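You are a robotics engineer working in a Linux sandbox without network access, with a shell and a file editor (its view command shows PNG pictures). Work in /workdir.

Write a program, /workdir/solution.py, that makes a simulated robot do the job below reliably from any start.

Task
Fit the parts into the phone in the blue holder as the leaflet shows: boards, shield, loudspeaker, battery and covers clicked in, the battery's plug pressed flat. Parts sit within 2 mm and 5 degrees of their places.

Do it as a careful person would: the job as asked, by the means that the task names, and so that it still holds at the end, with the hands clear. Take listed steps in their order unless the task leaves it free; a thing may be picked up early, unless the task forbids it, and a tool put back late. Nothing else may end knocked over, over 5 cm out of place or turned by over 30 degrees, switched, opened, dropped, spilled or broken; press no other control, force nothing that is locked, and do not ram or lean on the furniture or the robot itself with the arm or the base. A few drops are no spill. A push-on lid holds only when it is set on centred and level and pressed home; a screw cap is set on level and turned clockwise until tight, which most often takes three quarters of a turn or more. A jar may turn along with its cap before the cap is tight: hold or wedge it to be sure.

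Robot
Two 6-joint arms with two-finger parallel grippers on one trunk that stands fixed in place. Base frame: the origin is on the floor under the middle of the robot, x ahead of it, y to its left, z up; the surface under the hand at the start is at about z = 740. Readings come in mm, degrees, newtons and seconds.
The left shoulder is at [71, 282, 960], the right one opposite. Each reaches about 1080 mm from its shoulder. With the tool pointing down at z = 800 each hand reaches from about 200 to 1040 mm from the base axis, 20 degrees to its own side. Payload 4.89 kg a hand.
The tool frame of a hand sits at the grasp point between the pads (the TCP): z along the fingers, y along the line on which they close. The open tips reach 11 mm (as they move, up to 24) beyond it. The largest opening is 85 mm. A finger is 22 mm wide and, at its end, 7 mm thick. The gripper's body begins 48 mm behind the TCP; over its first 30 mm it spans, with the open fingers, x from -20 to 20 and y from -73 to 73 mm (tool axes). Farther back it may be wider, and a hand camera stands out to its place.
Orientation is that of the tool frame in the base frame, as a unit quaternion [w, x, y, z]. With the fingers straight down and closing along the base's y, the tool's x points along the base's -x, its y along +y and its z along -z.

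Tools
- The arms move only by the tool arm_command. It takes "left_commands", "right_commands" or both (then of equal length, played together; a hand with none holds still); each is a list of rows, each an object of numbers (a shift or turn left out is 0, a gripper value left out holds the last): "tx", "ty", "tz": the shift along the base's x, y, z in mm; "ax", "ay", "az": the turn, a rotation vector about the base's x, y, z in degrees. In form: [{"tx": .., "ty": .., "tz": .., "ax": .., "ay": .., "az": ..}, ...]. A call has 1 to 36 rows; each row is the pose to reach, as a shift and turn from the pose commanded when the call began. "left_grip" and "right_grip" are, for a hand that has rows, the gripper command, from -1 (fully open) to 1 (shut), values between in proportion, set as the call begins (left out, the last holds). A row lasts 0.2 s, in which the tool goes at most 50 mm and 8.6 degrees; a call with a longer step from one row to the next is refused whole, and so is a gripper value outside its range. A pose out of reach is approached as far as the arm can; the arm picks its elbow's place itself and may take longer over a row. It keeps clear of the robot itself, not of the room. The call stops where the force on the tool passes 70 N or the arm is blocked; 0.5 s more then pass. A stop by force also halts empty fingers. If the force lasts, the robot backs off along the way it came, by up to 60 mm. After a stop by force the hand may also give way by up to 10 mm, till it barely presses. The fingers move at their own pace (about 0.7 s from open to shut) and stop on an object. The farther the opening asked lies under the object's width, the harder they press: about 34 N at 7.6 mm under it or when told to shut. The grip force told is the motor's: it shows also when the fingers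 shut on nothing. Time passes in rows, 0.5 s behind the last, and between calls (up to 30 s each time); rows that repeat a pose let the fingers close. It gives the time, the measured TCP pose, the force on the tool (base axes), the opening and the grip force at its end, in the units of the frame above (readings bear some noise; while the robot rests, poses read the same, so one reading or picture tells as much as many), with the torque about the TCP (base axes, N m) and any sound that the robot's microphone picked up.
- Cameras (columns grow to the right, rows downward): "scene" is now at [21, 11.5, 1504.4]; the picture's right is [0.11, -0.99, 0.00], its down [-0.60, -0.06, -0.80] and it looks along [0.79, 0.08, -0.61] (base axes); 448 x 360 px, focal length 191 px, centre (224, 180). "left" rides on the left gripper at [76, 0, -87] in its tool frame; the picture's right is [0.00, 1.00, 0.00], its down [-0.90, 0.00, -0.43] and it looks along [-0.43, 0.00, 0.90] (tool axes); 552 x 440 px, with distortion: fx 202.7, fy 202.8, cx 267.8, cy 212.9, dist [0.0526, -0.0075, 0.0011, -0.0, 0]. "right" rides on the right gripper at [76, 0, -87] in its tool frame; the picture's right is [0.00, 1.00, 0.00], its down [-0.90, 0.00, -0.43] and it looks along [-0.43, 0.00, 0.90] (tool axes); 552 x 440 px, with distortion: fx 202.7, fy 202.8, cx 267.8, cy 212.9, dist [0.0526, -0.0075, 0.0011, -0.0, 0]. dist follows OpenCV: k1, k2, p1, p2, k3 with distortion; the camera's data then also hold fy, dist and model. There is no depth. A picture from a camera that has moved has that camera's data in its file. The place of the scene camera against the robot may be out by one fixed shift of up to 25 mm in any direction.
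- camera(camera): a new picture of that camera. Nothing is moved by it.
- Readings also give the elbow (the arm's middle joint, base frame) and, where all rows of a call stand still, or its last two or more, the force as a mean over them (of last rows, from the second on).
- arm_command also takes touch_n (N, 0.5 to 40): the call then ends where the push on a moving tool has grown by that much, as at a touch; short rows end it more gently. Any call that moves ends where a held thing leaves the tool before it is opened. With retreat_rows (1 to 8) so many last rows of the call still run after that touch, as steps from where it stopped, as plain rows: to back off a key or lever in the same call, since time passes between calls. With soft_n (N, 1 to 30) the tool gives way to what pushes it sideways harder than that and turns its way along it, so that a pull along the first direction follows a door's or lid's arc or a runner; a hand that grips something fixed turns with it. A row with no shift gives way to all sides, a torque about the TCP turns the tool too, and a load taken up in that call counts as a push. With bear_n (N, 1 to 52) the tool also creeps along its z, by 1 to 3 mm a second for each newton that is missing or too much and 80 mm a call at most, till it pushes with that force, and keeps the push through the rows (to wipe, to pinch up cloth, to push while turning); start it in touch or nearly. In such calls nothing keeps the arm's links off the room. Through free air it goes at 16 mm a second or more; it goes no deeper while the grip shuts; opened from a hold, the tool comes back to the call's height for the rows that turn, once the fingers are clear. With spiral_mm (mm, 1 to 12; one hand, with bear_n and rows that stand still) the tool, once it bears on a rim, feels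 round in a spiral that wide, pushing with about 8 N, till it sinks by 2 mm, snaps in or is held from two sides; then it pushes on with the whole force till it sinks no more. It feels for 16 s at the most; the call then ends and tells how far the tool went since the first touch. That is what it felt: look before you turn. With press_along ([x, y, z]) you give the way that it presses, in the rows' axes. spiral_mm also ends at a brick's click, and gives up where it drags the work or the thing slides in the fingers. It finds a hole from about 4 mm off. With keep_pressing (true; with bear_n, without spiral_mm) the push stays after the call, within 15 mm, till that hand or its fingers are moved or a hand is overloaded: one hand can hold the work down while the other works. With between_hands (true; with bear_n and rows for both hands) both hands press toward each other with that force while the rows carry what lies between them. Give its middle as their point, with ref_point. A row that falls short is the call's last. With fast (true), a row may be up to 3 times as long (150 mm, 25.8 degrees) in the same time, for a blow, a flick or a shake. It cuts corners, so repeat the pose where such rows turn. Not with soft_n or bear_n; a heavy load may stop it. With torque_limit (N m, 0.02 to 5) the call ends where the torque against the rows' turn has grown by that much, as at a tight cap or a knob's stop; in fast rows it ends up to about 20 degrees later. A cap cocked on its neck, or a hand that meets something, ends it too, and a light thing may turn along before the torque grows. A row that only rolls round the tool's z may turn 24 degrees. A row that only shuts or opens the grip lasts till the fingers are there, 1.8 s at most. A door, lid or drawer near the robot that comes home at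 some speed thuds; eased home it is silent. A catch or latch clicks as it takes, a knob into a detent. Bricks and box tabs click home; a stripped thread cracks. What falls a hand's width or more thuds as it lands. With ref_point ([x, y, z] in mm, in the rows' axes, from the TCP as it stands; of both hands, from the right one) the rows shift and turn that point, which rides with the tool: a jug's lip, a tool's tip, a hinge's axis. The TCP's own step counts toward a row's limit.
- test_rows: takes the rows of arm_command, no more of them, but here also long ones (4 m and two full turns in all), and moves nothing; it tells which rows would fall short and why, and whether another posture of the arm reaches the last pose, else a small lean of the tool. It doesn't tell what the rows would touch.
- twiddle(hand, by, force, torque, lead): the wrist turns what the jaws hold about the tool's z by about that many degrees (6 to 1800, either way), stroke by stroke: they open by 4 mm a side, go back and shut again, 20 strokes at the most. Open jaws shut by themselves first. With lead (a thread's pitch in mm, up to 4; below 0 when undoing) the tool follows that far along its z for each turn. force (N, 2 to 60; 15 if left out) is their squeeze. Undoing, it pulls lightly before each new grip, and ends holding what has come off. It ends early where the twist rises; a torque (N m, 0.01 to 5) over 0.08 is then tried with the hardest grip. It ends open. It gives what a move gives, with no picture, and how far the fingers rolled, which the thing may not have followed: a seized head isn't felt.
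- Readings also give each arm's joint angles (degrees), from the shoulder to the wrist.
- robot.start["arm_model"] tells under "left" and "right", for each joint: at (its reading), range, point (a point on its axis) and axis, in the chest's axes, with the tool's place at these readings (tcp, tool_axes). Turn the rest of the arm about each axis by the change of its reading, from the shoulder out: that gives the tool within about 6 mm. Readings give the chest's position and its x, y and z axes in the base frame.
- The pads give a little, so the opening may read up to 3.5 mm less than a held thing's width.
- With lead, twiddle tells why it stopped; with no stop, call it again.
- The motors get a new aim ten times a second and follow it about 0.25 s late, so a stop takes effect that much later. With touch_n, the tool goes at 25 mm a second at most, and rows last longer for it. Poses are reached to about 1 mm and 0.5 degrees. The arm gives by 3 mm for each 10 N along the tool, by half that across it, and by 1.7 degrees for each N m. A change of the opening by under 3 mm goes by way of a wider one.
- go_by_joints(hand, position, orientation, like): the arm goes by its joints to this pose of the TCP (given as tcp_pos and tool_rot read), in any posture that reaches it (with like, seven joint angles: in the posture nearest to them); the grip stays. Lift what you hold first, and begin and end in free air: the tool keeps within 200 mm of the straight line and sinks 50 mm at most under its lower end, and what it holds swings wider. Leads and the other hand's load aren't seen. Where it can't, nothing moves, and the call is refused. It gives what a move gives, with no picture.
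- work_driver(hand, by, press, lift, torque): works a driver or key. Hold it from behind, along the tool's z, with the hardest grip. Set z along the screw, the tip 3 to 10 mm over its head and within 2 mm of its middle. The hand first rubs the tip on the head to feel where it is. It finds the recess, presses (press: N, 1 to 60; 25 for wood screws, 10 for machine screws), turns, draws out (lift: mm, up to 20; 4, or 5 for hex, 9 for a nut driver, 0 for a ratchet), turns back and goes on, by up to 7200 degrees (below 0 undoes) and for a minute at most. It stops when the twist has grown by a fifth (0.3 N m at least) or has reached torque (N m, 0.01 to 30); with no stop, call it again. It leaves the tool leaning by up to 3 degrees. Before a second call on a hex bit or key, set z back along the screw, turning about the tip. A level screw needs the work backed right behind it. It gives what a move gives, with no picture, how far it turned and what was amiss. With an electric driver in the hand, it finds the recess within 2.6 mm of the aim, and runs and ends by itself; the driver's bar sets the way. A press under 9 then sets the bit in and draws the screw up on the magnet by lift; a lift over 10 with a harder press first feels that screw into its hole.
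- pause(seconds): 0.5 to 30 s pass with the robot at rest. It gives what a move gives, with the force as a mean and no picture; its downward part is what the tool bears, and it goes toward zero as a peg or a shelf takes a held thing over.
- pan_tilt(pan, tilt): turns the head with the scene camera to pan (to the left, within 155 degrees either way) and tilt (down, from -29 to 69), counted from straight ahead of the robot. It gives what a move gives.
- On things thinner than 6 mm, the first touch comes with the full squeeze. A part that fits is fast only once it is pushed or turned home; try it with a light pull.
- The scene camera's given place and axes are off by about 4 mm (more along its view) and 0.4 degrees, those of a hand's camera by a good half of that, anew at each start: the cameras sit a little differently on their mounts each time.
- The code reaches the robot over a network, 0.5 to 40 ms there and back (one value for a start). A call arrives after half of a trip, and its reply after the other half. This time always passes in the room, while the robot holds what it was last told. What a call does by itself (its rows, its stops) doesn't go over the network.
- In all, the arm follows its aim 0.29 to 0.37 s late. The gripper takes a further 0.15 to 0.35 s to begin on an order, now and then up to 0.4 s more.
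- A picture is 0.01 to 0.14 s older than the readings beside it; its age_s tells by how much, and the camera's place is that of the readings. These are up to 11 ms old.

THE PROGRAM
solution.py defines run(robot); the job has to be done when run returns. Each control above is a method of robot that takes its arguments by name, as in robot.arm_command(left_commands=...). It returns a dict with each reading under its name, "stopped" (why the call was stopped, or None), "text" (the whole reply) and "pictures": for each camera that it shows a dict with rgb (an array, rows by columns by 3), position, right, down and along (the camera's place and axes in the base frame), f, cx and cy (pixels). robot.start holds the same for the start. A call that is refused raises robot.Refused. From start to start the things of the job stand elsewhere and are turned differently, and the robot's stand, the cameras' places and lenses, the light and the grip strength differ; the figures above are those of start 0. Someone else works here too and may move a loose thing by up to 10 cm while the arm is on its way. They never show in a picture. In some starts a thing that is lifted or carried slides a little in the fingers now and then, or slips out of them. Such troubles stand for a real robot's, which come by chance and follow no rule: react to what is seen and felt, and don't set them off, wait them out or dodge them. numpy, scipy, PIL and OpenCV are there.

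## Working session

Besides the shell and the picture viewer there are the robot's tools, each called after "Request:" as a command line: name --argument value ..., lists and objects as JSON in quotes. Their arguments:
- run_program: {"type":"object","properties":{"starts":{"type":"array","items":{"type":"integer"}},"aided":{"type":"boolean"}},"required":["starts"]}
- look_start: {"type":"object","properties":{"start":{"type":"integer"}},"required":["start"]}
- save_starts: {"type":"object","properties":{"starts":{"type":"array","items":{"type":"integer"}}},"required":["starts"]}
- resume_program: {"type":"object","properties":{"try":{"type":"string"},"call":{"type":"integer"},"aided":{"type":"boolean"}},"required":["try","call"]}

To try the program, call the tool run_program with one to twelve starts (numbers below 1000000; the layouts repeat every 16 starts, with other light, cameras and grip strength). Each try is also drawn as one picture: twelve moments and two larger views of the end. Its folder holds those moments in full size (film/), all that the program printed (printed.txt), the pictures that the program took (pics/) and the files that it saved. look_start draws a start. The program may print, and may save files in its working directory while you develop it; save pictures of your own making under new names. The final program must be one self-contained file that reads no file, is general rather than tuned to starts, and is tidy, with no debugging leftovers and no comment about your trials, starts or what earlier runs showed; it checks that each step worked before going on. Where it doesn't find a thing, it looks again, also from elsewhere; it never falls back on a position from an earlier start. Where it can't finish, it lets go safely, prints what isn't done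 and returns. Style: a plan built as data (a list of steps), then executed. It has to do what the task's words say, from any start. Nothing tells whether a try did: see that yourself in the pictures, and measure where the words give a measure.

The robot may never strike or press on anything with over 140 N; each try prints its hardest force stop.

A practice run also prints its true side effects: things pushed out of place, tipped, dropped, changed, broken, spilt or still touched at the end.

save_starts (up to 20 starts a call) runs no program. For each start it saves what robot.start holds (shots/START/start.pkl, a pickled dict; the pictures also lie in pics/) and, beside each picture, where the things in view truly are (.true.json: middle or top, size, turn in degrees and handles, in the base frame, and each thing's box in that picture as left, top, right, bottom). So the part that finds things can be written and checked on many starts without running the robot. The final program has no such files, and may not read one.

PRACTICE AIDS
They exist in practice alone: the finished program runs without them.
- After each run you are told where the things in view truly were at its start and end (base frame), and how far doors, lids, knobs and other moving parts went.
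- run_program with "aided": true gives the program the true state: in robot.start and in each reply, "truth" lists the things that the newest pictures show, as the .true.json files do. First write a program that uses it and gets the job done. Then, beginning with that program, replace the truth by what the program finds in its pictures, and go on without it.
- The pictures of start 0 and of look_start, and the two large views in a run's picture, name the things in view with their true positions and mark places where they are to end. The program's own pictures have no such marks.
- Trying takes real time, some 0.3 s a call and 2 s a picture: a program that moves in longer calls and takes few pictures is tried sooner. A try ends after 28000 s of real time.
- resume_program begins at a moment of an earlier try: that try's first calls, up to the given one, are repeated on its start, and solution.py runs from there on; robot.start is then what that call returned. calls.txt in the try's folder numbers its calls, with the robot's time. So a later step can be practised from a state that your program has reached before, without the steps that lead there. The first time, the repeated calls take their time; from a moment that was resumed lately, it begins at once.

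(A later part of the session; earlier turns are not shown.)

Request:
run_program --starts '[12,13,15,3,5,4]' --aided true

```text
start 12: the program ran to its end; ended at 537 s after 415 calls; force stops 0; side effects: none; picture: runs/014_start12/film.png
truly, at the start (base frame, mm): main camera middle [674.0, 314.0, 755.0], turned -102.0 degrees; wide camera middle [750.0, 355.0, 755.0], turned -116.0 degrees; front camera middle [657.0, 259.0, 754.0], turned -104.0 degrees; earpiece middle [693.0, 373.0, 754.0], turned -113.0 degrees; main board middle [733.0, 300.0, 754.0], turned -105.0 degrees; copper shield can middle [714.0, 240.0, 752.0], turned -112.0 degrees; charging board middle [790.0, -182.0, 754.0], turned -68.0 degrees; loudspeaker box middle [773.0, -129.0, 754.0], turned -79.0 degrees; yellow-edged phone battery middle [689.0, -195.0, 754.0], turned -71.0 degrees; main board cover middle [809.0, 303.0, 752.0], turned -111.0 degrees; white antenna cover middle [807.0, -237.0, 752.0], turned -69.0 degrees; steel heater tube middle [695.0, 455.0, 789.0], turned -90.0 degrees; knurled ring nut middle [620.0, 465.0, 747.0], turned -90.0 degrees; new heater middle [755.0, 455.0, 782.0], turned -90.0 degrees; small parts board middle [743.0, 292.0, 746.0], turned -108.0 degrees; heater stand middle [755.0, 455.0, 753.0], turned -90.0 degrees
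truly, at the end (base frame, mm): main camera middle [739.0, 120.0, 756.0], turned -90.0 degrees; wide camera middle [739.0, 101.0, 756.0], turned -89.0 degrees; charging board middle [770.0, -16.0, 755.0], turned -91.0 degrees; loudspeaker box middle [743.0, -16.0, 756.0], turned -90.0 degrees; yellow-edged phone battery middle [765.0, 41.0, 755.0], turned -90.0 degrees; main board cover middle [773.0, 107.0, 757.0], turned -89.0 degrees; white antenna cover middle [777.0, -16.0, 757.0], turned -91.0 degrees; steel heater tube middle [695.0, 455.0, 789.0], turned -90.0 degrees; small parts board middle [743.0, 292.0, 746.0], turned -108.0 degrees; heater stand middle [755.0, 455.0, 753.0], turned -90.0 degrees; purple cloth middle [785.0, -528.0, 761.0], its own corners [[711.0, -482.0, 747.0], [776.0, -546.0, 740.0], [742.0, -577.0, 758.0], [811.0, -437.0, 742.0]], 24% lying open; battery parts board middle [747.0, -195.0, 746.0], turned -73.0 degrees; empty phone frame middle [765.0, 50.0, 754.0], turned -90.0 degrees
truly, parts that move: battery ribbon plug turns from 0 (shut) to 70 (open) degrees: 45 at the start, -2 to 45 on the way, -1.7 at the end
ilt 1 z [759.0, 762.0]
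[403] open t 518.9 p [774.2 106.5 780.5] e [ 0.38  0.56 -0.63 -0.11 -0.14 -0.2 ] F [-0.2  1.1 -0.8] w 48.3 0.1
  PLACED [-0.75  1.22  0.    0.    0.    0.78] 1.07 truth dx -0.30 dy 0.00 yaw 1.0 tilt 0 z [757.0, 760.0] call 406
   # 409 ['heard: snap']
  TOUCH over 0.64
  PUSH 3 over -0.06 [-1.   0.8  3.8]
  PUSH 6 over -0.26 [-0.4 -1.4  9.2]
  PLACED [-0.71  0.16  0.    0.    0.    0.56] 1.15 truth dx -0.30 dy 0.00 yaw 1.0 tilt 0 z [756.0, 759.0] call 414
real 673 cpu 11

start 13: the program ran to its end; ended at 559 s after 423 calls; force stops 0; side effects: none; picture: runs/014_start13/film.png
truly, at the start (base frame, mm): main camera middle [619.0, 261.0, 755.0], turned -103.0 degrees; wide camera middle [696.0, 301.0, 755.0], turned -117.0 degrees; front camera middle [601.0, 206.0, 754.0], turned -105.0 degrees; earpiece middle [639.0, 320.0, 754.0], turned -114.0 degrees; vibration motor middle [729.0, 171.0, 754.0], turned -109.0 degrees; main board middle [678.0, 246.0, 754.0], turned -106.0 degrees; copper shield can middle [658.0, 187.0, 752.0], turned -113.0 degrees; charging board middle [752.0, -237.0, 754.0], turned -83.0 degrees; loudspeaker box middle [750.0, -182.0, 754.0], turned -94.0 degrees; yellow-edged phone battery middle [651.0, -223.0, 754.0], turned -86.0 degrees; main board cover middle [754.0, 247.0, 752.0], turned -112.0 degrees; white antenna cover middle [754.0, -295.0, 752.0], turned -84.0 degrees; steel heater tube middle [695.0, 405.0, 789.0], turned -90.0 degrees; knurled ring nut middle [620.0, 415.0, 747.0], turned -90.0 degrees; new heater middle [755.0, 405.0, 782.0], turned -90.0 degrees; burnt heater middle [815.0, 405.0, 782.0], turned -90.0 degrees
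truly, at the end (base frame, mm): main camera middle [739.0, 70.0, 756.0], turned -90.0 degrees; wide camera middle [739.0, 51.0, 756.0], turned -90.0 degrees; charging board middle [770.0, -66.0, 755.0], turned -90.0 degrees; loudspeaker box middle [743.0, -66.0, 756.0], turned -90.0 degrees; yellow-edged phone battery middle [765.0, -9.0, 755.0], turned -90.0 degrees; main board cover middle [773.0, 57.0, 757.0], turned -90.0 degrees; white antenna cover middle [777.0, -66.0, 757.0], turned -90.0 degrees; steel heater tube middle [695.0, 405.0, 789.0], turned -90.0 degrees; knurled ring nut middle [620.0, 415.0, 747.0], turned -90.0 degrees; new heater middle [755.0, 405.0, 782.0], turned -90.0 degrees; heater stand middle [755.0, 405.0, 753.0], turned -90.0 degrees; small parts board middle [688.0, 238.0, 746.0], turned -109.0 degrees; burnt heater middle [815.0, 405.0, 782.0], turned -90.0 degrees; battery parts board middle [707.0, -239.0, 746.0], turned -88.0 degrees; purple cloth middle [785.0, -578.0, 761.0], its own corners [[711.0, -531.0, 747.0], [776.0, -596.0, 740.0], [742.0, -626.0, 758.0], [811.0, -487.0, 742.0]], 24% lying open
truly, parts that move: battery ribbon plug turns from 0 (shut) to 70 (open) degrees: 45 at the start, -2 to 45 on the way, -1.6 at the end
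 tilt 1 z [759.0, 762.0]
[411] open t 540.7 p [772.2  56.9 780.4] e [ 0.13 -0.34 -0.55  0.18 -0.21 -0.2 ] F [ 0.4 -0.2 -0.8] w 47.9 0.0
  PLACED [-0.55  0.43  0.    0.    0.    0.66] 0.97 truth dx -0.30 dy 0.00 yaw 1.0 tilt 0 z [757.0, 760.0] call 414
   # 417 ['heard: snap']
  TOUCH over 0.54
  PUSH 3 over 0.34 [-0.8 -0.7  3.5]
  PUSH 6 over 0.04 [-1.4  0.8  9. ]
  PLACED [-0.7   0.15  0.    0.    0.    0.87] 1.05 truth dx -0.30 dy 0.00 yaw 0.0 tilt 0 z [756.0, 759.0] call 422
real 671 cpu 11

start 15: the program ran to its end; ended at 627 s after 474 calls; force stops 1, the hardest at 93 N; side effects: none; picture: runs/014_start15/film.png
truly, at the start (base frame, mm): main camera middle [730.0, 223.0, 755.0], turned -82.0 degrees; wide camera middle [788.0, 288.0, 755.0], turned -96.0 degrees; earpiece middle [728.0, 285.0, 754.0], turned -93.0 degrees; main board middle [790.0, 230.0, 754.0], turned -85.0 degrees; copper shield can middle [792.0, 168.0, 752.0], turned -92.0 degrees; charging board middle [800.0, -263.0, 754.0], turned -91.0 degrees; loudspeaker box middle [805.0, -208.0, 754.0], turned -102.0 degrees; yellow-edged phone battery middle [702.0, -234.0, 754.0], turned -94.0 degrees; main board cover middle [861.0, 258.0, 752.0], turned -91.0 degrees; knurled ring nut middle [670.0, 415.0, 747.0], turned -90.0 degrees; steel heater tube middle [745.0, 405.0, 789.0], turned -90.0 degrees; new heater middle [805.0, 405.0, 782.0], turned -90.0 degrees; small parts board middle [802.0, 226.0, 746.0], turned -88.0 degrees; heater stand middle [805.0, 405.0, 753.0], turned -90.0 degrees; battery parts board middle [755.0, -258.0, 746.0], turned -96.0 degrees; empty phone frame middle [815.0, 0.0, 754.0], turned -90.0 degrees
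truly, at the end (base frame, mm): main camera middle [789.0, 60.0, 756.0], turned -90.0 degrees; wide camera middle [788.0, 41.0, 757.0], turned -90.0 degrees; front camera middle [839.0, 65.0, 755.0], turned -90.0 degrees; earpiece middle [817.0, 66.0, 755.0], turned -90.0 degrees; vibration motor middle [958.0, 5.0, 745.0], turned 112.0 degrees; main board middle [822.0, 43.0, 756.0], turned -90.0 degrees; copper shield can middle [824.0, 47.0, 757.0], turned -88.0 degrees; charging board middle [820.0, -76.0, 760.0], turned -90.0 degrees; loudspeaker box middle [792.0, -73.0, 761.0], turned -90.0 degrees; yellow-edged phone battery middle [815.0, -13.0, 759.0], turned -91.0 degrees; main board cover middle [856.0, 178.0, 746.0], turned -82.0 degrees; white antenna cover middle [826.0, -70.0, 761.0], turned -94.0 degrees; steel heater tube middle [745.0, 405.0, 789.0], turned -90.0 degrees; knurled ring nut middle [670.0, 415.0, 747.0], turned -90.0 degrees; new heater middle [805.0, 405.0, 782.0], turned -90.0 degrees; battery parts board middle [755.0, -258.0, 746.0], turned -96.0 degrees
truly, parts that move: battery ribbon plug turns from 0 (shut) to 70 (open) degrees: 45 at the start, -2 to 45 on the way, -1.2 at the end
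'stops so far: 1, the hardest at 93 N']
  settle (14, array([-0.12, -0.72, -2.86]))
   # 471 ['stops so far: 1, the hardest at 93 N']
[471] closed 4 t 622.3 p [857.7 179.8 773. ] e [ 0.07  1.2  13.75  1.62 -0.25  0.12] F [-4.9  7.8 24.8] w 42.4 8.2
   # 472 ['stops so far: 1, the hardest at 93 N']
  before [ 0.6  -0.25 -2.85 -0.41 -1.13 -0.54] 1.6 held [-0.13 -3.06 -2.84 -0.43 -1.12  2.  ] 1.28 [745.0, 748.0] 0 40.0 0.0
  MISSED
   # 474 ['stops so far: 1, the hardest at 93 N']
real 799 cpu 12

start 3: the program ran to its end; ended at 564 s after 420 calls; force stops 0; side effects: none; picture: runs/014_start3/film.png
truly, at the start (base frame, mm): main camera middle [753.0, 134.0, 755.0], turned -83.0 degrees; wide camera middle [812.0, 198.0, 755.0], turned -97.0 degrees; front camera middle [755.0, 76.0, 754.0], turned -85.0 degrees; earpiece middle [752.0, 196.0, 754.0], turned -94.0 degrees; main board middle [813.0, 140.0, 754.0], turned -86.0 degrees; copper shield can middle [815.0, 78.0, 752.0], turned -93.0 degrees; charging board middle [971.0, -359.0, 754.0], turned -85.0 degrees; loudspeaker box middle [971.0, -304.0, 754.0], turned -96.0 degrees; yellow-edged phone battery middle [871.0, -340.0, 754.0], turned -88.0 degrees; main board cover middle [885.0, 167.0, 752.0], turned -92.0 degrees; white antenna cover middle [970.0, -417.0, 752.0], turned -86.0 degrees; knurled ring nut middle [770.0, 315.0, 747.0], turned -90.0 degrees; steel heater tube middle [845.0, 305.0, 789.0], turned -90.0 degrees; small parts board middle [825.0, 136.0, 746.0], turned -89.0 degrees; new heater middle [905.0, 305.0, 782.0], turned -90.0 degrees; heater stand middle [905.0, 305.0, 753.0], turned -90.0 degrees
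truly, at the end (base frame, mm): main camera middle [889.0, -30.0, 756.0], turned -90.0 degrees; wide camera middle [889.0, -49.0, 756.0], turned -90.0 degrees; vibration motor middle [942.0, -166.0, 755.0], turned -105.0 degrees; charging board middle [920.0, -166.0, 755.0], turned -91.0 degrees; loudspeaker box middle [973.0, -291.0, 752.0], turned -91.0 degrees; yellow-edged phone battery middle [915.0, -109.0, 755.0], turned -90.0 degrees; main board cover middle [923.0, -43.0, 757.0], turned -89.0 degrees; white antenna cover middle [971.0, -423.0, 752.0], turned -84.0 degrees; steel heater tube middle [845.0, 305.0, 789.0], turned -90.0 degrees; heater stand middle [905.0, 305.0, 753.0], turned -90.0 degrees; battery parts board middle [926.0, -359.0, 746.0], turned -90.0 degrees; small parts board middle [825.0, 136.0, 746.0], turned -89.0 degrees
truly, parts that move: battery ribbon plug turns from 0 (shut) to 70 (open) degrees: 45 at the start, -2 to 45 on the way, 1.9 at the end
0 tilt 1 z [759.0, 763.0]
[408] open t 544.4 p [923.5 -43.8 783.3] e [-0.02  0.67 -0.26  0.1  -0.25 -0.2 ] F [ 0.3  0.7 -0.2] w 48.4 0.0
  PLACED [-0.53  1.36  0.    0.    0.    0.83] 1.31 truth dx -0.30 dy 0.00 yaw 1.0 tilt 0 z [757.0, 760.0] call 411
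   # 414 ['heard: snap']
  TOUCH over 0.38
  PUSH 3 over -0.12 [0.3 0.2 2.8]
  PUSH 6 over -0.02 [-0.6  0.8  7.8]
  PLACED [-0.37  0.6   0.    0.    0.    1.1 ] 1.37 truth dx -0.30 dy 0.00 yaw 1.0 tilt 0 z [756.0, 759.0] call 419
real 676 cpu 10

start 5: the program ran to its end; ended at 572 s after 412 calls; force stops 0; side effects: none; picture: runs/014_start5/film.png
truly, at the start (base frame, mm): main camera middle [798.0, 200.0, 755.0], turned -84.0 degrees; wide camera middle [858.0, 262.0, 755.0], turned -98.0 degrees; earpiece middle [798.0, 262.0, 754.0], turned -95.0 degrees; main board middle [858.0, 204.0, 754.0], turned -87.0 degrees; copper shield can middle [858.0, 142.0, 752.0], turned -94.0 degrees; charging board middle [975.0, -271.0, 754.0], turned -64.0 degrees; loudspeaker box middle [955.0, -220.0, 754.0], turned -75.0 degrees; yellow-edged phone battery middle [875.0, -291.0, 754.0], turned -67.0 degrees; main board cover middle [930.0, 229.0, 752.0], turned -93.0 degrees; white antenna cover middle [996.0, -326.0, 752.0], turned -65.0 degrees; knurled ring nut middle [820.0, 365.0, 747.0], turned -90.0 degrees; steel heater tube middle [895.0, 355.0, 789.0], turned -90.0 degrees
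truly, at the end (base frame, mm): main camera middle [939.0, 19.0, 756.0], turned -89.0 degrees; wide camera middle [939.0, 0.0, 756.0], turned -90.0 degrees; front camera middle [989.0, 25.0, 755.0], turned -90.0 degrees; earpiece middle [968.0, 26.0, 755.0], turned -89.0 degrees; main board middle [972.0, 3.0, 755.0], turned -90.0 degrees; copper shield can middle [974.0, 7.0, 757.0], turned -90.0 degrees; charging board middle [970.0, -116.0, 755.0], turned -90.0 degrees; loudspeaker box middle [943.0, -116.0, 756.0], turned -90.0 degrees; yellow-edged phone battery middle [965.0, -59.0, 755.0], turned -90.0 degrees; main board cover middle [961.0, 73.0, 741.0], turned -97.0 degrees; white antenna cover middle [977.0, -116.0, 757.0], turned -90.0 degrees; steel heater tube middle [895.0, 355.0, 789.0], turned -90.0 degrees; small parts board middle [870.0, 200.0, 746.0], turned -90.0 degrees; battery parts board middle [933.0, -288.0, 746.0], turned -69.0 degrees; heater stand middle [955.0, 355.0, 753.0], turned -90.0 degrees
truly, parts that move: battery ribbon plug turns from 0 (shut) to 70 (open) degrees: 45 at the start, -2 to 45 on the way, -2 at the end
0 dy -12.00 yaw -7.0 tilt 0 z [740.0, 743.0]
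[400] open t 550.9 p [970.6   6.2 783.6] e [ 0.1   4.85  0.29 -0.22 -0.12  0.16] F [-0.3 -0.3  0.4] w 49.1 0.0
  PLACED [0.51 1.86 0.   0.   0.   2.07] 0.34 truth dx -66.30 dy -12.00 yaw -7.0 tilt 0 z [740.0, 743.0] call 403
  TOUCH over -0.89
  PUSH 3 over -1.09 [-1.7  1.4  4.6]
  PUSH 6 over -1.29 [-1.7  1.6  9.1]
  PLACED [-1.   -2.08  0.    0.    0.    0.39] 0.33 truth dx -66.30 dy -12.00 yaw -7.0 tilt 0 z [740.0, 743.0] call 411
real 663 cpu 11

start 4: the program ran to its end; ended at 533 s after 408 calls; force stops 0; side effects: none; picture: runs/014_start4/film.png
truly, at the start (base frame, mm): main camera middle [729.0, 196.0, 755.0], turned -92.0 degrees; wide camera middle [796.0, 249.0, 755.0], turned -106.0 degrees; front camera middle [721.0, 138.0, 754.0], turned -94.0 degrees; earpiece middle [737.0, 257.0, 754.0], turned -103.0 degrees; vibration motor middle [853.0, 128.0, 754.0], turned -98.0 degrees; main board middle [789.0, 191.0, 754.0], turned -95.0 degrees; copper shield can middle [780.0, 130.0, 752.0], turned -102.0 degrees; charging board middle [906.0, -270.0, 754.0], turned -78.0 degrees; loudspeaker box middle [899.0, -215.0, 754.0], turned -89.0 degrees; yellow-edged phone battery middle [804.0, -265.0, 754.0], turned -81.0 degrees; main board cover middle [863.0, 207.0, 752.0], turned -101.0 degrees; white antenna cover middle [913.0, -327.0, 752.0], turned -79.0 degrees; empty phone frame middle [865.0, -50.0, 754.0], turned -90.0 degrees; battery parts board middle [861.0, -276.0, 746.0], turned -83.0 degrees; knurled ring nut middle [720.0, 365.0, 747.0], turned -90.0 degrees; steel heater tube middle [795.0, 355.0, 789.0], turned -90.0 degrees
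truly, at the end (base frame, mm): main camera middle [839.0, 19.0, 756.0], turned -90.0 degrees; wide camera middle [840.0, 0.0, 757.0], turned -105.0 degrees; vibration motor middle [854.0, 108.0, 747.0], turned -83.0 degrees; main board middle [851.0, 60.0, 749.0], turned -90.0 degrees; charging board middle [870.0, -116.0, 755.0], turned -90.0 degrees; loudspeaker box middle [843.0, -116.0, 756.0], turned -89.0 degrees; yellow-edged phone battery middle [865.0, -59.0, 755.0], turned -90.0 degrees; main board cover middle [873.0, 7.0, 757.0], turned -91.0 degrees; white antenna cover middle [877.0, -116.0, 757.0], turned -92.0 degrees; steel heater tube middle [795.0, 355.0, 789.0], turned -90.0 degrees; heater stand middle [855.0, 355.0, 753.0], turned -90.0 degrees; battery parts board middle [861.0, -276.0, 746.0], turned -83.0 degrees; small parts board middle [800.0, 186.0, 746.0], turned -98.0 degrees; purple cloth middle [885.0, -628.0, 761.0], its own corners [[811.0, -582.0, 747.0], [876.0, -646.0, 740.0], [842.0, -677.0, 758.0], [911.0, -537.0, 742.0]], 24% lying open
truly, parts that move: battery ribbon plug turns from 0 (shut) to 70 (open) degrees: 45 at the start, -2 to 45 on the way, 1.9 at the end
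ilt 1 z [759.0, 763.0]
[396] open t 514.3 p [870.9   6.9 781.5] e [-0.19 -0.48  0.43  0.28  0.   -0.33] F [ 0.4 -0.6 -0.8] w 48.4 0.0
  PLACED [ 0.    1.32  0.    0.    0.   -1.41] 1.2 truth dx -0.30 dy 0.00 yaw -1.0 tilt 0 z [757.0, 760.0] call 399
   # 402 ['heard: snap']
  TOUCH over 0.34
  PUSH 3 over 0.14 [-0.4 -0.5  2.3]
  PUSH 6 over -0.06 [-1.   1.2  6.7]
  PLACED [-0.5   0.31  0.    0.    0.   -1.51] 1.38 truth dx -0.30 dy 0.00 yaw -1.0 tilt 0 z [756.0, 759.0] call 407
real 646 cpu 10
```

```bash
cd /workdir; grep -v '^$' runs/014_start12/printed.txt | grep -v 'open t\|hover t\|PUSH 3' | sed 's/  */ /g' | cut -c1-190
```

```text
calib right [765.08 50. 750. -0. -0. -90.16] 1.6120267629623413 [ 0.11 0.81 0.21 -0.26 0.15 0.11] 0.8529155712137021 call 17
calib left [765.15 49.83 750. 0. 0. -89.86] 1.6521791219711304 [ 2.19 0.41 -3.13 -0.05 0.23 -0.26] 0.815981185310434 call 28
== front camera left lean 0 found [ 656.59 258.61 752. -0. -0. -104.64] 1.1248973608016968
 settle (2, array([-0.91, -0.19, -0.17]))
[36] closed 2.5 t 55.8 p [657.5 258.8 776.7] e [ 1.06 0.11 0.04 -0.14 -0.21 0.04] F [ 0.3 0.4 -0.4] w 8.4 6.0
 before [ 0.49 -0.88 -0.16 -0.24 0.08 -4.3 ] 0.82 held [ 0.11 -0.94 -0.16 -0.24 0.08 -1.01] 2.04 [767.0, 771.0] 1 8.4 6.4
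 phone [ 0.05 -0.06 0. 0. 0. -0.02] 1.79 slid [-0.11 0.23 0. 0. 0. -1.01] 1.01 truth dx -0.25 dy 1.00 yaw 1.0 tilt 1 z [762.0, 766.0]
 settle (5, array([-0.11, 0.17, 0.13]))
 RELEASE front camera kin [ 0.23 0.21 5.46 -0.1 -0.05 -0.15] truth dx -0.25 dy 1.00 yaw 1.0 tilt 1 z [758.0, 763.0]
 PLACED [ 0.03 -0.59 0. 0. 0. 1.59] 0.57 truth dx -0.25 dy 0.00 yaw 0.0 tilt 0 z [753.0, 757.0] call 51
 TOUCH over 0.09
 PUSH 6 over -0.31 [-1.5 0.4 10.2]
 PLACED [ 0.17 -0.11 0. 0. 0. 0.78] 0.86 truth dx 0.75 dy 0.00 yaw 0.0 tilt 0 z [753.0, 757.0] call 59
== earpiece left lean 0 found [ 692.87 373.15 752. -0. -0. -112.58] 1.6595492362976074
 settle (0, array([-0.73, -0.15, 0.21]))
[65] closed 1.8 t 92.7 p [693.6 373.3 776.2] e [ 0.73 0.15 -0.31 -0.04 -0.22 -0.15] F [-0.8 -0.1 0. ] w 6.6 28.9
 before [ 0.61 -0.52 0.21 -0.23 -0.04 1.15] 1.18 held [ 0.08 -0.56 0.21 -0.22 -0.05 -0.37] 1.63 [767.0, 771.0] 0 6.6 29.1
 phone [ 0.07 0.06 0. 0. 0. -0.09] 1.75 slid [ 0.01 0.07 0. 0. -0. 0.08] 1.21 truth dx 1.50 dy -2.00 yaw 0.0 tilt 0 z [761.0, 765.0]
 settle (1, array([ 0.28, -0.01, -0.09]))
 RELEASE earpiece kin [-0.43 -0.66 6.01 0.12 0.17 -0.27] truth dx -0.50 dy -1.00 yaw 0.0 tilt 0 z [759.0, 763.0]
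 PLACED [0.15 0.82 0. 0. 0. 0.69] 1.11 truth dx -0.50 dy 0.00 yaw 0.0 tilt 0 z [753.0, 757.0] call 76
 TOUCH over 0.49
 PUSH 6 over -0.11 [-0.3 -2.5 8.9]
 PLACED [-0.26 0.15 0. 0. 0. -0.02] 0.8 truth dx -0.50 dy 0.00 yaw 0.0 tilt 0 z [753.0, 757.0] call 84
== wide camera left lean 0 found [ 749.99 355.24 752. -0. -0. -114.39] 1.259366750717163
 settle (0, array([-0.01, 0.04, -0.23]))
[90] closed 3.2 t 124.9 p [750. 355.3 777.5] e [ 0.01 0.06 0.23 -0.41 -0.26 -0.21] F [0. 0. 0.1] w 11.3 11.4
 before [-0.09 -0.24 -0.23 -0.41 0.26 -0.41] 1.09 held [-0.06 -0.22 -0.23 -0.41 0.26 -0.03] 1.78 [767.0, 772.0] 0 11.3 11.1
 phone [-0.06 0.14 0. 0. 0. -0.05] 1.83 slid [ 0.23 0.15 -0. -0. -0. -2.3 ] 1.14 truth dx 1.00 dy 2.00 yaw 0.0 tilt 0 z [759.0, 764.0]
 settle (3, array([-0.04, 0.23, 0.07]))
 RELEASE wide camera kin [ 0.78 0.61 4.74 0.1 -0.32 -0.11] truth dx 1.00 dy 1.00 yaw 0.0 tilt 0 z [758.0, 763.0]
 PLACED [-0.2 -0.91 0. 0. 0. 0.78] 0.71 truth dx 0.00 dy 0.00 yaw 1.0 tilt 0 z [753.0, 758.0] call 103
 TOUCH over 0.29
 PUSH 6 over -0.51 [-0.5 0.8 11.6]
 PLACED [-0.41 -0.61 0. 0. 0. -1.04] 1.1 truth dx -1.00 dy 0.00 yaw 1.0 tilt 0 z [753.0, 758.0] call 111
== main camera left lean 0 found [ 674.13 313.88 752. -0. -0. -101.7 ] 1.5398844480514526
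 settle (1, array([ 0.03, -0.22, 0.04]))
[118] closed 4 t 160.4 p [673.9 313.9 776.7] e [-0.23 0.2 -0.82 0.01 0.11 0.23] F [ 0.5 0.3 -0.6] w 14.2 14.5
 before [0.07 0.09 0.04 0.11 0.01 0.74] 1.13 held [ 0.14 0.86 0.04 0.11 0.01 -0.35] 1.83 [767.0, 772.0] 0 14.2 14.4
 phone [-0.08 0.18 0. 0. 0. -0.06] 1.79 slid [-0.09 0.02 -0. -0. -0. 6.21] 1.54 truth dx -2.00 dy -1.00 yaw 0.0 tilt 0 z [760.0, 765.0]
 settle (4, array([0.23, 0.06, 0.24]))
 RELEASE main camera kin [-0.66 -0.74 4.65 -0.33 0.13 -0.08] truth dx -1.00 dy -1.00 yaw 0.0 tilt 0 z [758.0, 764.0]
 PLACED [-0.25 -0.2 0. 0. 0. 0.4 ] 1.0 truth dx 0.00 dy 0.00 yaw 0.0 tilt 0 z [753.0, 759.0] call 132
 TOUCH over -0.01
 PUSH 6 over -0.41 [-1. 0.2 12. ]
 PLACED [ 0.23 0.39 0. 0. 0. -0.25] 1.26 truth dx 0.00 dy 1.00 yaw 0.0 tilt 0 z [753.0, 759.0] call 140
== main board left lean 0 found [ 732.9 299.51 752. -0. -0. -104.43] 1.3130706548690796
 settle (1, array([-0.4 , 0.71, 0.11]))
[147] closed 4 t 195.9 p [733.3 298.8 774.6] e [ 0.49 -0.79 0.08 0.14 0.21 0.07] F [ 0.3 -0.1 -0.4] w 32.2 13.3
 before [-0.54 -0.66 0.11 0.24 -0.08 -0.09] 1.31 held [-0.02 -0.34 0.11 0.24 -0.09 0.34] 1.2 [767.0, 771.0] 1 32.2 12.8
 phone [ 0.04 0.21 0. 0. 0. -0.02] 1.75 slid [-0.07 -0.11 0. -0. -0. 0.19] 0.93 truth dx 0.00 dy 1.50 yaw 0.0 tilt 1 z [760.0, 764.0]
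 settle (10, array([-0.32, -0.02, -0.59]))
 RELEASE main board kin [-0.34 0.64 5.53 0.23 -0.08 0.05] truth dx 0.00 dy 0.50 yaw 0.0 tilt 1 z [758.0, 762.0]
 PLACED [-0.09 1.1 0. 0. 0. -0.35] 0.95 truth dx 0.00 dy 0.50 yaw 0.0 tilt 0 z [754.0, 758.0] call 167
 # 170 ['heard: snap']
 TOUCH over 0.19
 PUSH 6 over -0.21 [-1.7 1. 9.1]
 PLACED [ 0.16 0.55 0. 0. 0. -0.53] 0.9 truth dx 0.00 dy 0.50 yaw 0.0 tilt 0 z [753.0, 756.0] call 175
== copper shield can left lean 0 found [ 713.85 240.5 752. -0. -0. -111.96] 1.0926636457443237
 settle (0, array([ 0.25, -0.1 , 0.29]))
[181] closed 4 t 239.4 p [713.5 240.6 774.2] e [-0.35 0.1 -0.29 0.11 -0.02 -0.19] F [-0.2 -0.9 -0.5] w 20.1 13.2
 before [-0.1 0.53 0.29 0.02 -0.11 0.73] 1.08 held [ 0.06 0.79 0.29 0.02 -0.11 -0.69] 1.18 [766.0, 768.0] 0 20.1 13.2
 phone [ 0.13 0.38 0. 0. 0. -0.1 ] 1.76 slid [ 0.06 -0.55 0. 0. -0. 0.27] 0.61 truth dx -1.00 dy -0.50 yaw 1.0 tilt 0 z [761.0, 763.0]
 settle (1, array([ 0.21, -0.23, 0.49]))
 RELEASE copper shield can kin [-1.08 -0.18 2.91 -0.06 0.19 -0.03] truth dx -1.00 dy -0.50 yaw 1.0 tilt 0 z [758.0, 760.0]
 PLACED [-0.09 0.96 0. 0. 0. 1.31] 1.22 truth dx 0.00 dy 0.50 yaw 1.0 tilt 0 z [757.0, 759.0] call 192
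 # 195 ['heard: snap']
 TOUCH over 0.54
 PUSH 6 over 0.14 [-2.2 1.3 9.4]
 PLACED [-0.12 0.17 0. 0. 0. 0.56] 1.08 truth dx 0.00 dy -0.50 yaw 1.0 tilt 0 z [756.0, 757.0] call 200
== vibration motor left lean 0 found [785.11 226.5 752. 0. 0. -89.86] 0.9055687785148621
 settle (7, array([ 0.51, -0.7 , 0.26]))
[213] closed 2.5 t 278.8 p [784.6 227.2 776.6] e [-0.84 1.49 0.28 0. -0.23 -0.26] F [0.8 0.6 1.1] w 10.0 18.7
 before [ 0.78 0.62 0.25 -0.23 0. 0.26] 0.69 held [-0.04 0.28 0.26 -0.23 0. 0.26] 2.68 [767.0, 771.0] 0 10.0 18.9
 phone [-0.21 0.3 0. 0. 0. -0.07] 1.58 slid [ 0.2 0.39 0. -0. 0. 0. ] 1.11 truth dx -1.00 dy -0.50 yaw -17.0 tilt 0 z [762.0, 765.0]
 settle (7, array([-0.4 , -0.39, 0.16]))
 RELEASE vibration motor kin [-0.32 -0.13 5.71 0.01 -0.01 0.02] truth dx 0.00 dy 0.50 yaw -17.0 tilt 0 z [759.0, 762.0]
 PLACED [-0.11 0.48 0. 0. 0. -0. ] 0.46 truth dx -1.00 dy 0.50 yaw -15.0 tilt 0 z [753.0, 757.0] call 230
 TOUCH over -0.01
 PUSH 6 over -0.51 [-1.8 1.2 10.7]
 PLACED [-0.32 0.65 0. 0. 0. -0. ] 0.36 truth dx 0.00 dy 0.50 yaw -15.0 tilt 0 z [753.0, 757.0] call 238
== charging board right lean 0 found [ 789.64 -181.77 752. 0. 0. -67.88] 0.9493586421012878
 settle (7, array([-0.46, -0.37, -0.11]))
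[253] closed 4 t 333.1 p [ 790.1 -181.4 775.5] e [ 1.07 0.27 0.4 -0.05 -0.36 -0.11] F [ 0. -0.4 -0.2] w 21.8 11.9
 before [-0.1 -0.65 -0.11 -0.32 0.18 0.01] 0.78 held [-0.22 -0.7 -0.11 -0.32 0.18 -0.14] 0.92 [767.0, 771.0] 0 21.8 12.4
 phone [-0.08 0.06 0. 0. 0. -0.02] 1.49 slid [-0.02 -0. -0. -0. -0. -0.37] 0.49 truth dx 0.00 dy 1.00 yaw 0.0 tilt 0 z [761.0, 766.0]
 settle (5, array([-0.09, 0.04, 0.39]))
 RELEASE charging board kin [-0.67 0.49 6. 0.17 -0.06 -0. ] truth dx 0.00 dy 1.00 yaw 0.0 tilt 0 z [759.0, 763.0]
 PLACED [-0.01 0.71 0. 0. 0. -0.07] 0.88 truth dx 0.00 dy 0.00 yaw -1.0 tilt 0 z [754.0, 759.0] call 268
 # 271 ['heard: snap']
 TOUCH over -0.31
 PUSH 6 over -1.31 [-0.8 -0.2 9.3]
 PLACED [-0.08 0.28 0. 0. 0. -1. ] 0.75 truth dx 0.00 dy 0.00 yaw -1.0 tilt 0 z [753.0, 757.0] call 276
== loudspeaker box right lean 0 found [ 772.93 -129.31 752. 0. 0. -78.79] 1.7389769554138184
 settle (3, array([ 0.53, -0.61, -0.31]))
[285] closed 4 t 373.2 p [ 772.4 -128.7 777.8] e [-0.5 0.85 0.5 -0.34 -0.03 -0.43] F [-0.3 -0.4 0.8] w 22.0 12.1
 before [ 0.66 0.53 -0.31 0.03 0.34 0.2 ] 1.62 held [-0.13 1.02 -0.31 0.03 0.34 0.69] 1.78 [767.0, 773.0] 1 22.0 11.5
 phone [0.26 0.45 0. 0. 0. 0.03] 1.37 slid [-0.03 0.06 -0. 0. -0. 0.13] 1.42 truth dx 0.00 dy -1.00 yaw 0.0 tilt 1 z [759.0, 764.0]
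 settle (2, array([ 0.26, 0.23, -0.31]))
 RELEASE loudspeaker box kin [ 0.39 -0.71 4.5 0.06 -0.14 -0.1 ] truth dx 0.00 dy 0.00 yaw 0.0 tilt 1 z [757.0, 763.0]
 PLACED [-0.19 1.09 0. 0. 0. -0.03] 1.43 truth dx 0.00 dy 0.00 yaw 0.0 tilt 0 z [754.0, 759.0] call 297
 # 300 ['heard: snap']
 TOUCH over -0.01
 PUSH 6 over -0.31 [-2. -1. 8.9]
 PLACED [-0.16 0.13 0. 0. 0. -0.28] 1.05 truth dx 0.00 dy 0.00 yaw 0.0 tilt 0 z [753.0, 758.0] call 305
== white antenna cover right lean 0 found [ 806.73 -237.12 752. 0. 0. -68.65] 1.445668339729309
 settle (3, array([0.13, 0.18, 0.2 ]))
[314] closed 4 t 409.0 p [ 806.6 -237.3 773.6] e [-0.26 -0.37 -0.02 0.27 -0.18 0.1 ] F [0.8 0.4 0.4] w 24.0 12.9
 before [-0.04 -0.2 0.2 -0.27 -0.18 -0.08] 1.22 held [-0.22 -0.45 0.2 -0.27 -0.18 0.2 ] 0.85 [766.0, 769.0] 1 24.0 12.6
 phone [0.15 0.34 0. 0. 0. 0.02] 1.38 slid [0.04 1.2 0. 0. 0. 0.14] 1.35 truth dx 1.50 dy -1.00 yaw 0.0 tilt 1 z [762.0, 765.0]
 settle (2, array([ 0.32, -0.2 , -0.3 ]))
 RELEASE white antenna cover kin [-0.23 -0.95 4.09 0.13 0.01 0.08] truth dx -0.50 dy 0.00 yaw 0.0 tilt 1 z [760.0, 763.0]
 PLACED [ 1.07 1.03 0. 0. 0. -0.38] 1.74 truth dx 0.50 dy 1.00 yaw 0.0 tilt 0 z [757.0, 760.0] call 326
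 # 329 ['heard: snap']
 TOUCH over 0.49
 PUSH 6 over -0.31 [-2.2 1.7 10.4]
 PLACED [ 0.64 0.38 0. 0. 0. -0.18] 1.64 truth dx 0.50 dy 0.00 yaw -1.0 tilt 0 z [756.0, 759.0] call 334
== yellow-edged phone battery right lean 0 found [ 688.88 -194.33 752. 0. 0. -70.81] 1.2721614837646484
 settle (0, array([-0.12, 0.01, -0.33]))
[338] down t 440.4 p [ 680.7 -197.2 763.9] e [ 0.32 0.09 -0.47 0.25 -0.07 -0.3 ] F [-0.4 -0.5 -0.2] w 85.1 0.1
[340] closed 8 t 442.4 p [ 680.7 -197.2 764.1] e [ 0.32 0.09 -0.27 0.25 -0.07 -0.3 ] F [ 0. -0.4 0.4] w 84.2 26.3
 before [-0.37 -0.38 0.45 -0.15 -0.21 0.35] 1.14 held [-0.44 -0.75 0.45 -0.15 -0.21 -0.22] 1.19 [767.0, 772.0] 0 84.2 26.5
 phone [-0.22 -0.05 0. 0. 0. -0. ] 1.07 slid [ 0.09 -0.2 -0. -0. -0. -0.12] 1.09 truth dx 2.00 dy 2.00 yaw 0.0 tilt 0 z [759.0, 764.0]
 settle (3, array([-0.01, -0.23, -0.13]))
 RELEASE yellow-edged phone battery kin [-0.05 0.47 5.6 0.17 0.01 0.01] truth dx -1.00 dy 1.00 yaw 0.0 tilt 0 z [758.0, 763.0]
 PLACED [-0.4 0.78 0. 0. 0. 0.22] 1.58 truth dx -1.00 dy 0.00 yaw 0.0 tilt 0 z [754.0, 759.0] call 353
 # 356 ['heard: snap']
 TOUCH over 0.39
 PUSH 6 over 0.29 [-2.8 -2.2 11.2]
 PLACED [ 0.21 0.49 0. 0. 0. -0.03] 1.07 truth dx 0.00 dy 0.00 yaw 0.0 tilt 0 z [753.0, 758.0] call 361
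 PLUG 45 1 z 16.49 [-0.3 0.7 0.6]
 PLUG 30 0 z 13.49 [-0.8 -0.4 -0.1]
 PLUG 20 0 z 11.59 [0. 0.1 0. ]
 PLUG 10 0 z 9.59 [-0.4 1.2 -0.7]
 PLUG 5 0 z 8.59 [0.6 1.4 0.3]
 PLUG 0 0 z 7.49 [ 0.7 -1.1 0. ]
 PLUG 0 -1 z 7.39 [-0.1 1. 0.5]
 # 372 ['heard: thud']
 PLUG 0 -2 z 6.79 [-0.3 -0.9 3.1]
 PLUG 0 -3 z 6.69 [-0.1 -0.7 3.5]
 PLUG 0 -4 z 6.69 [-0.4 -1.5 3.7]
 PLUG 0 -6 z 6.39 [-1.8 -1.5 8.5]
{'name': 'battery ribbon plug', 'centre': [773.0, 90.0, 757.0], 'handles': [[773.0, 92.0, 757.0]], 'moves': 'turns', 'axis': [1.0, 0.0, 0.0], 'pivot': [773.0, 83.0, 757.0], 'now': -1.7, 'shu
== main board cover left lean 0 found [ 809.39 302.78 752. -0. -0. -110.4 ] 1.5978667736053467
 settle (5, array([-0.51, -0.42, -0.26]))
[391] closed 4 t 505.5 p [809.9 303.2 772. ] e [ 0.78 1.03 -0.06 0.11 -0.02 0.01] F [-0.3 0.3 0.5] w 43.8 10.0
 before [ 0.55 -0.4 -0.26 0.02 -0.11 -0.05] 1.27 held [-0.09 -0.15 -0.26 0.02 -0.11 -0.68] 1.39 [765.0, 768.0] 1 43.8 10.0
 phone [ 0.02 0.04 0. 0. 0. -0.11] 1.1 slid [ 0.14 -0.07 -0. -0. 0. -0.12] 1.3 truth dx -0.30 dy 0.00 yaw 0.0 tilt 1 z [760.0, 763.0]
 settle (5, array([-0.37, -0. , 0.34]))
 RELEASE main board cover kin [-0.02 1.05 2.9 0.12 -0.11 -0.21] truth dx -0.30 dy 1.00 yaw 0.0 tilt 1 z [759.0, 762.0]
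 PLACED [-0.75 1.22 0. 0. 0. 0.78] 1.07 truth dx -0.30 dy 0.00 yaw 1.0 tilt 0 z [757.0, 760.0] call 406
 # 409 ['heard: snap']
 TOUCH over 0.64
 PUSH 6 over -0.26 [-0.4 -1.4 9.2]
 PLACED [-0.71 0.16 0. 0. 0. 0.56] 1.15 truth dx -0.30 dy 0.00 yaw 1.0 tilt 0 z [756.0, 759.0] call 414
real 673 cpu 11
```

```bash
cd /workdir && cat > br.sh <<'EOF'
grep -v '^$' runs/$1/printed.txt | grep -v 'open t\|hover t\|PUSH\|settle\|stops so far\|PLUG' | sed 's/  */ /g; s/truth //; s/ found .*//; s/ t [0-9.]* p .* F / F /; s/before .* held/held/; s/ -*0\. / 0 /g; s/ -*0\. / 0 /g' | cut -c1-150
EOF
sh br.sh 014_start15 | sed -n '1,95p'
```

```text
calib right [814.99 -0.43 750. 0 0 -89.67] 1.6500869989395142 [-2.01 -0.5 1.05 0.02 -0.05 -0.31] 1.0301011686551074 call 17
calib left [814.89 -0.03 750. 0 0 -90.04] 1.7722929477691651 [ 0.44 0.75 1.27 -0.18 -0.07 0.06] 1.0758204582772941 call 28
== front camera left lean 0
[34] closed 1.8 F [-0.8 -1. -0.6] w 8.5 5.7
 held [ 0.04 -1.18 0.14 -0.22 0.24 -1.96] 1.4 [768.0, 772.0] 0 8.5 5.5
 phone [-0.18 0.09 0 0 0 0.06] 1.89 slid [-0.07 0.38 0 0 0 5.03] 1.14 dx -2.25 dy 0.00 yaw 2.0 tilt 0 z [759.0, 764.0]
 RELEASE front camera kin [-0.29 -0.35 6.07 -0.12 -0.12 0.08] dx -0.25 dy 1.00 yaw 2.0 tilt 0 z [759.0, 763.0]
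 PLACED [0.34 0.07 0 0 0 1.29] 0.95 dx 0.75 dy 0.00 yaw 2.0 tilt 0 z [753.0, 757.0] call 48
 TOUCH over 0.09
 PLACED [ 0.23 -1.1 0 0 0 -1.22] 0.85 dx 0.75 dy -1.00 yaw 1.0 tilt 0 z [753.0, 757.0] call 56
== earpiece left lean 0
[62] closed 2.5 F [-0.3 0.5 -0.4] w 7.4 7.3
 held [ 0.28 -0.54 0.31 -0.22 -0.12 -0.69] 1.85 [767.0, 771.0] 0 7.4 6.7
 phone [-0.14 0.16 0 0 0 0.06] 1.79 slid [-0.09 0.04 0 0 0 -1.02] 1.05 dx 1.50 dy 1.00 yaw 1.0 tilt 0 z [761.0, 765.0]
 RELEASE earpiece kin [ 0.22 0.76 5.56 0.27 -0.04 -0.25] dx -0.50 dy 1.00 yaw 0.0 tilt 0 z [759.0, 763.0]
 PLACED [ 0.11 -0.47 0 0 0 -0.26] 1.31 dx -0.50 dy 0.00 yaw 0.0 tilt 0 z [753.0, 757.0] call 74
 TOUCH over 0.69
 PLACED [ 0.14 -0.29 0 0 0 -0.56] 1.13 dx -0.50 dy 0.00 yaw -1.0 tilt 0 z [753.0, 757.0] call 82
== wide camera left lean 0
[89] closed 2.5 F [ 0 -0.3 -0.3] w 10.9 16.2
 held [ 0.27 -0.33 0.17 0.01 -0.11 -0.06] 2.44 [766.0, 772.0] 0 10.9 16.0
 phone [-0.17 0.11 0 0 0 -0.07] 1.9 slid [ 0.04 0.25 0 0 0 -2.07] 1.57 dx -1.00 dy 2.00 yaw 0.0 tilt 0 z [760.0, 765.0]
 RELEASE wide camera kin [ 0.16 -0.67 5.18 0.21 0.07 -0.18] dx 0.00 dy 0.00 yaw 0.0 tilt 0 z [758.0, 763.0]
 PLACED [0.04 0.28 0 0 0 0.3 ] 0.9 dx 0.00 dy 0.00 yaw 0.0 tilt 0 z [753.0, 758.0] call 110
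 TOUCH over 0.29
 PLACED [ 0.01 -1.03 0 0 0 0.71] 1.12 dx -1.00 dy 0.00 yaw 0.0 tilt 0 z [753.0, 758.0] call 118
== main camera left lean 0
[125] closed 4 F [0. 1.3 0.1] w 14.1 14.8
 held [ 0.13 0.3 -0.16 -0.25 -0.33 -2.01] 2.17 [767.0, 772.0] 0 14.1 15.3
 phone [-0.12 0.2 0 0 0 -0.03] 1.9 slid [-0.01 -0.42 0 0 0 5.57] 1.79 dx -1.00 dy -1.00 yaw 2.0 tilt 0 z [760.0, 765.0]
 RELEASE main camera kin [ 0.73 0.4 4.34 0.31 0.03 -0.03] dx 0.00 dy 1.00 yaw 2.0 tilt 0 z [757.0, 763.0]
 PLACED [-0.56 -0.38 0 0 0 -0.63] 1.3 dx -1.00 dy 0.00 yaw 0.0 tilt 0 z [753.0, 759.0] call 139
 TOUCH over 0.09
 PLACED [-0.18 -0.28 0 0 0 -1.35] 1.46 dx 0.00 dy 0.00 yaw 0.0 tilt 0 z [753.0, 759.0] call 147
== main board left lean 0
[155] closed 4 F [0.6 0 0.1] w 32.1 12.8
 held [-0.04 -0.18 -0.09 -0.36 -0.33 -0.07] 1.2 [767.0, 770.0] 1 32.1 13.8
 phone [-0.15 0.21 0 0 0 -0.04] 1.74 slid [-0.02 -0.03 0 0 0 0.07] 0.98 dx -1.00 dy 0.50 yaw 0.0 tilt 1 z [760.0, 764.0]
 RELEASE main board kin [ 0.47 0.46 5.26 0.09 0.24 -0.24] dx 1.00 dy 0.50 yaw 0.0 tilt 1 z [758.0, 762.0]
 PLACED [-0.3 0.78 0 0 0 -0.37] 1.21 dx 0.00 dy -0.50 yaw 0.0 tilt 0 z [754.0, 758.0] call 173
 # 176 ['heard: snap']
 TOUCH over -0.01
 PLACED [ 0.06 0.56 0 0 0 -0.12] 1.14 dx 0.00 dy 0.50 yaw 0.0 tilt 0 z [753.0, 756.0] call 181
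== copper shield can left lean 0
[187] closed 4 F [-0.7 -0.6 0.4] w 20.0 13.3
 held [-0.2 -0.06 -0.31 -0.34 -0.01 -1.61] 1.29 [766.0, 768.0] 1 20.0 12.7
 phone [ 0.1 0.34 0 0 0 0 ] 1.74 slid [-0.03 0.71 0 0 0 2.1 ] 1.1 dx 0.00 dy 0.50 yaw 1.0 tilt 1 z [760.0, 762.0]
 RELEASE copper shield can kin [-0.2 0.44 2.93 0.35 0.1 -0.19] dx 0.00 dy 0.50 yaw 1.0 tilt 1 z [758.0, 760.0]
 PLACED [-0.19 1.84 0 0 0 1.24] 1.13 dx 0.00 dy 0.50 yaw 2.0 tilt 0 z [757.0, 759.0] call 197
 # 200 ['heard: snap']
 TOUCH over 0.94
[201] wiggle F [0.7 0.6 3.9] w 0.0 25.1
 WIGGLE over 0.54
 PLACED [ 0.19 -0.16 0 0 0 2.64] 1.3 dx 0.00 dy -0.50 yaw 2.0 tilt 0 z [756.0, 757.0] call 206
== vibration motor left lean 4
[213] closed 3.2 F [-0.3 -1. 2.5] w 7.4 0.6
 held [ 0.72 -2.98 -0.13 -0.13 0.01 -0.27] 1.12 [743.0, 757.0] 62 7.4 0.0
 MISSED
== vibration motor left lean 4
[236] closed 3.2 F [-2.1 4.6 8.1] w 10.8 18.0
 # 237 ['stopped in row 3 (left hand): the held thing left the tool; the commanded pose is now the measured one']
 held [ 0.24 -5.41 -1.21 -0.36 -0.22 -0.28] 0.89 [752.0, 766.0] 89 10.8 17.5
 phone [-0.17 0.17 0 0 0 -0.16] 1.58 slid [ 0.64 -0.29 0 0 0 0 ] 1.62 dx -71.00 dy 116.50 yaw 202.0 tilt 95 z [738.0, 752.0]
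 RELEASE vibration motor kin [ 0.67 0.36 4.3 -0.05 -0.37 0.04] dx -71.00 dy 116.50 yaw 202.0 tilt 95 z [738.0, 752.0]
 PLACED [ 0.06 -0.32 0 0 0 0 ] 0.75 dx -71.00 dy 116.50 yaw 202.0 tilt 95 z [738.0, 752.0] call 251
 TOUCH over -1.81
 PLACED [ 0.05 -0.43 0 0 0 0 ] 0.83 dx -71.00 dy 116.50 yaw 202.0 tilt 95 z [738.0, 752.0] call 259
== charging board right lean 0
[272] closed 4 F [-0.3 0.1 0 ] w 22.1 13.6
 held [-0.13 -0.39 -0.31 -0.11 0 -0.46] 1.21 [767.0, 771.0] 0 22.1 13.5
 phone [-0.14 0.21 0 0 0 -0.03] 1.37 slid [ 0.11 0.36 0 0 0 0.24] 0.69 dx 0.00 dy -1.00 yaw 1.0 tilt 1 z [763.0, 767.0]
 RELEASE charging board kin [ 0.15 -0.86 6.48 0.41 0.08 -0.09] dx 1.00 dy 0.00 yaw 1.0 tilt 1 z [759.0, 764.0]
 PLACED [0.08 0.51 0 0 0 0.06] 0.85 dx 0.00 dy 0.00 yaw 0.0 tilt 0 z [754.0, 759.0] call 288
 TOUCH over -1.41
 PLACED [1.49 1.26 0 0 0 1.39] 0.62 dx 0.00 dy 0.00 yaw 0.0 tilt 2 z [757.0, 762.0] call 296
== loudspeaker box right lean 0
[306] closed 4 F [-0.4 0.6 -0.4] w 21.9 13.2
 held [ 0.03 -0.3 -0.11 -0.24 0.09 0.11] 1.96 [767.0, 772.0] 0 21.9 13.2
 phone [-0.27 0.45 0 0 0 -0.04] 1.08 slid [-0.02 0.15 0 0 0 0.23] 1.51 dx -3.00 dy 0.00 yaw 0.0 tilt 0 z [760.0, 765.0]
 RELEASE loudspeaker box kin [-0.94 0.03 6.1 0.56 0.52 -0.18] dx -4.00 dy 1.00 yaw 0.0 tilt 1 z [759.0, 764.0]
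 PLACED [ 2.79 2.17 0 0 0 -0.43] 0.9 dx -5.00 dy 0.00 yaw -1.0 tilt 7 z [757.0, 765.0] call 331
 TOUCH over 5.99
[335] wiggle F [1.2 0.6 5. ] w 0.0 28.3
 WIGGLE over 5.39
 PLACED [ 1.2 -2.9 0 0 0 -11.36] 0.46 dx -3.00 dy 0.00 yaw -1.0 tilt 7 z [757.0, 765.0] call 340
== white antenna cover right lean 0
[346] closed 4 F [0.1 0.3 0.1] w 23.9 14.1
 held [-0.17 0.28 0 -0.23 0 0.45] 0.98 [764.0, 767.0] 0 23.9 13.8
 phone [0.31 0.04 0 0 0 0.27] 1.16 slid [0.14 0.34 0 0 0 0.14] 1.23 dx -4.50 dy -1.00 yaw 0.0 tilt 1 z [762.0, 765.0]
 RELEASE white antenna cover kin [ 0.76 -0.08 5.79 0.26 -0.26 0.19] dx -3.50 dy 0.00 yaw 0.0 tilt 1 z [761.0, 764.0]
 PLACED [ 2.98 0.63 0 0 0 -0.03] 1.26 dx -4.50 dy -1.00 yaw 0.0 tilt 2 z [760.0, 763.0] call 371
 TOUCH over 4.39
[375] wiggle F [ 0 -1. 2.7] w 0.2 24.7
 WIGGLE over 3.79
 PLACED [ 2.1 3.77 0 0 0 -0.19] 1.25 dx -5.50 dy 0.00 yaw 0.0 tilt 2 z [760.0, 763.0] call 380
```

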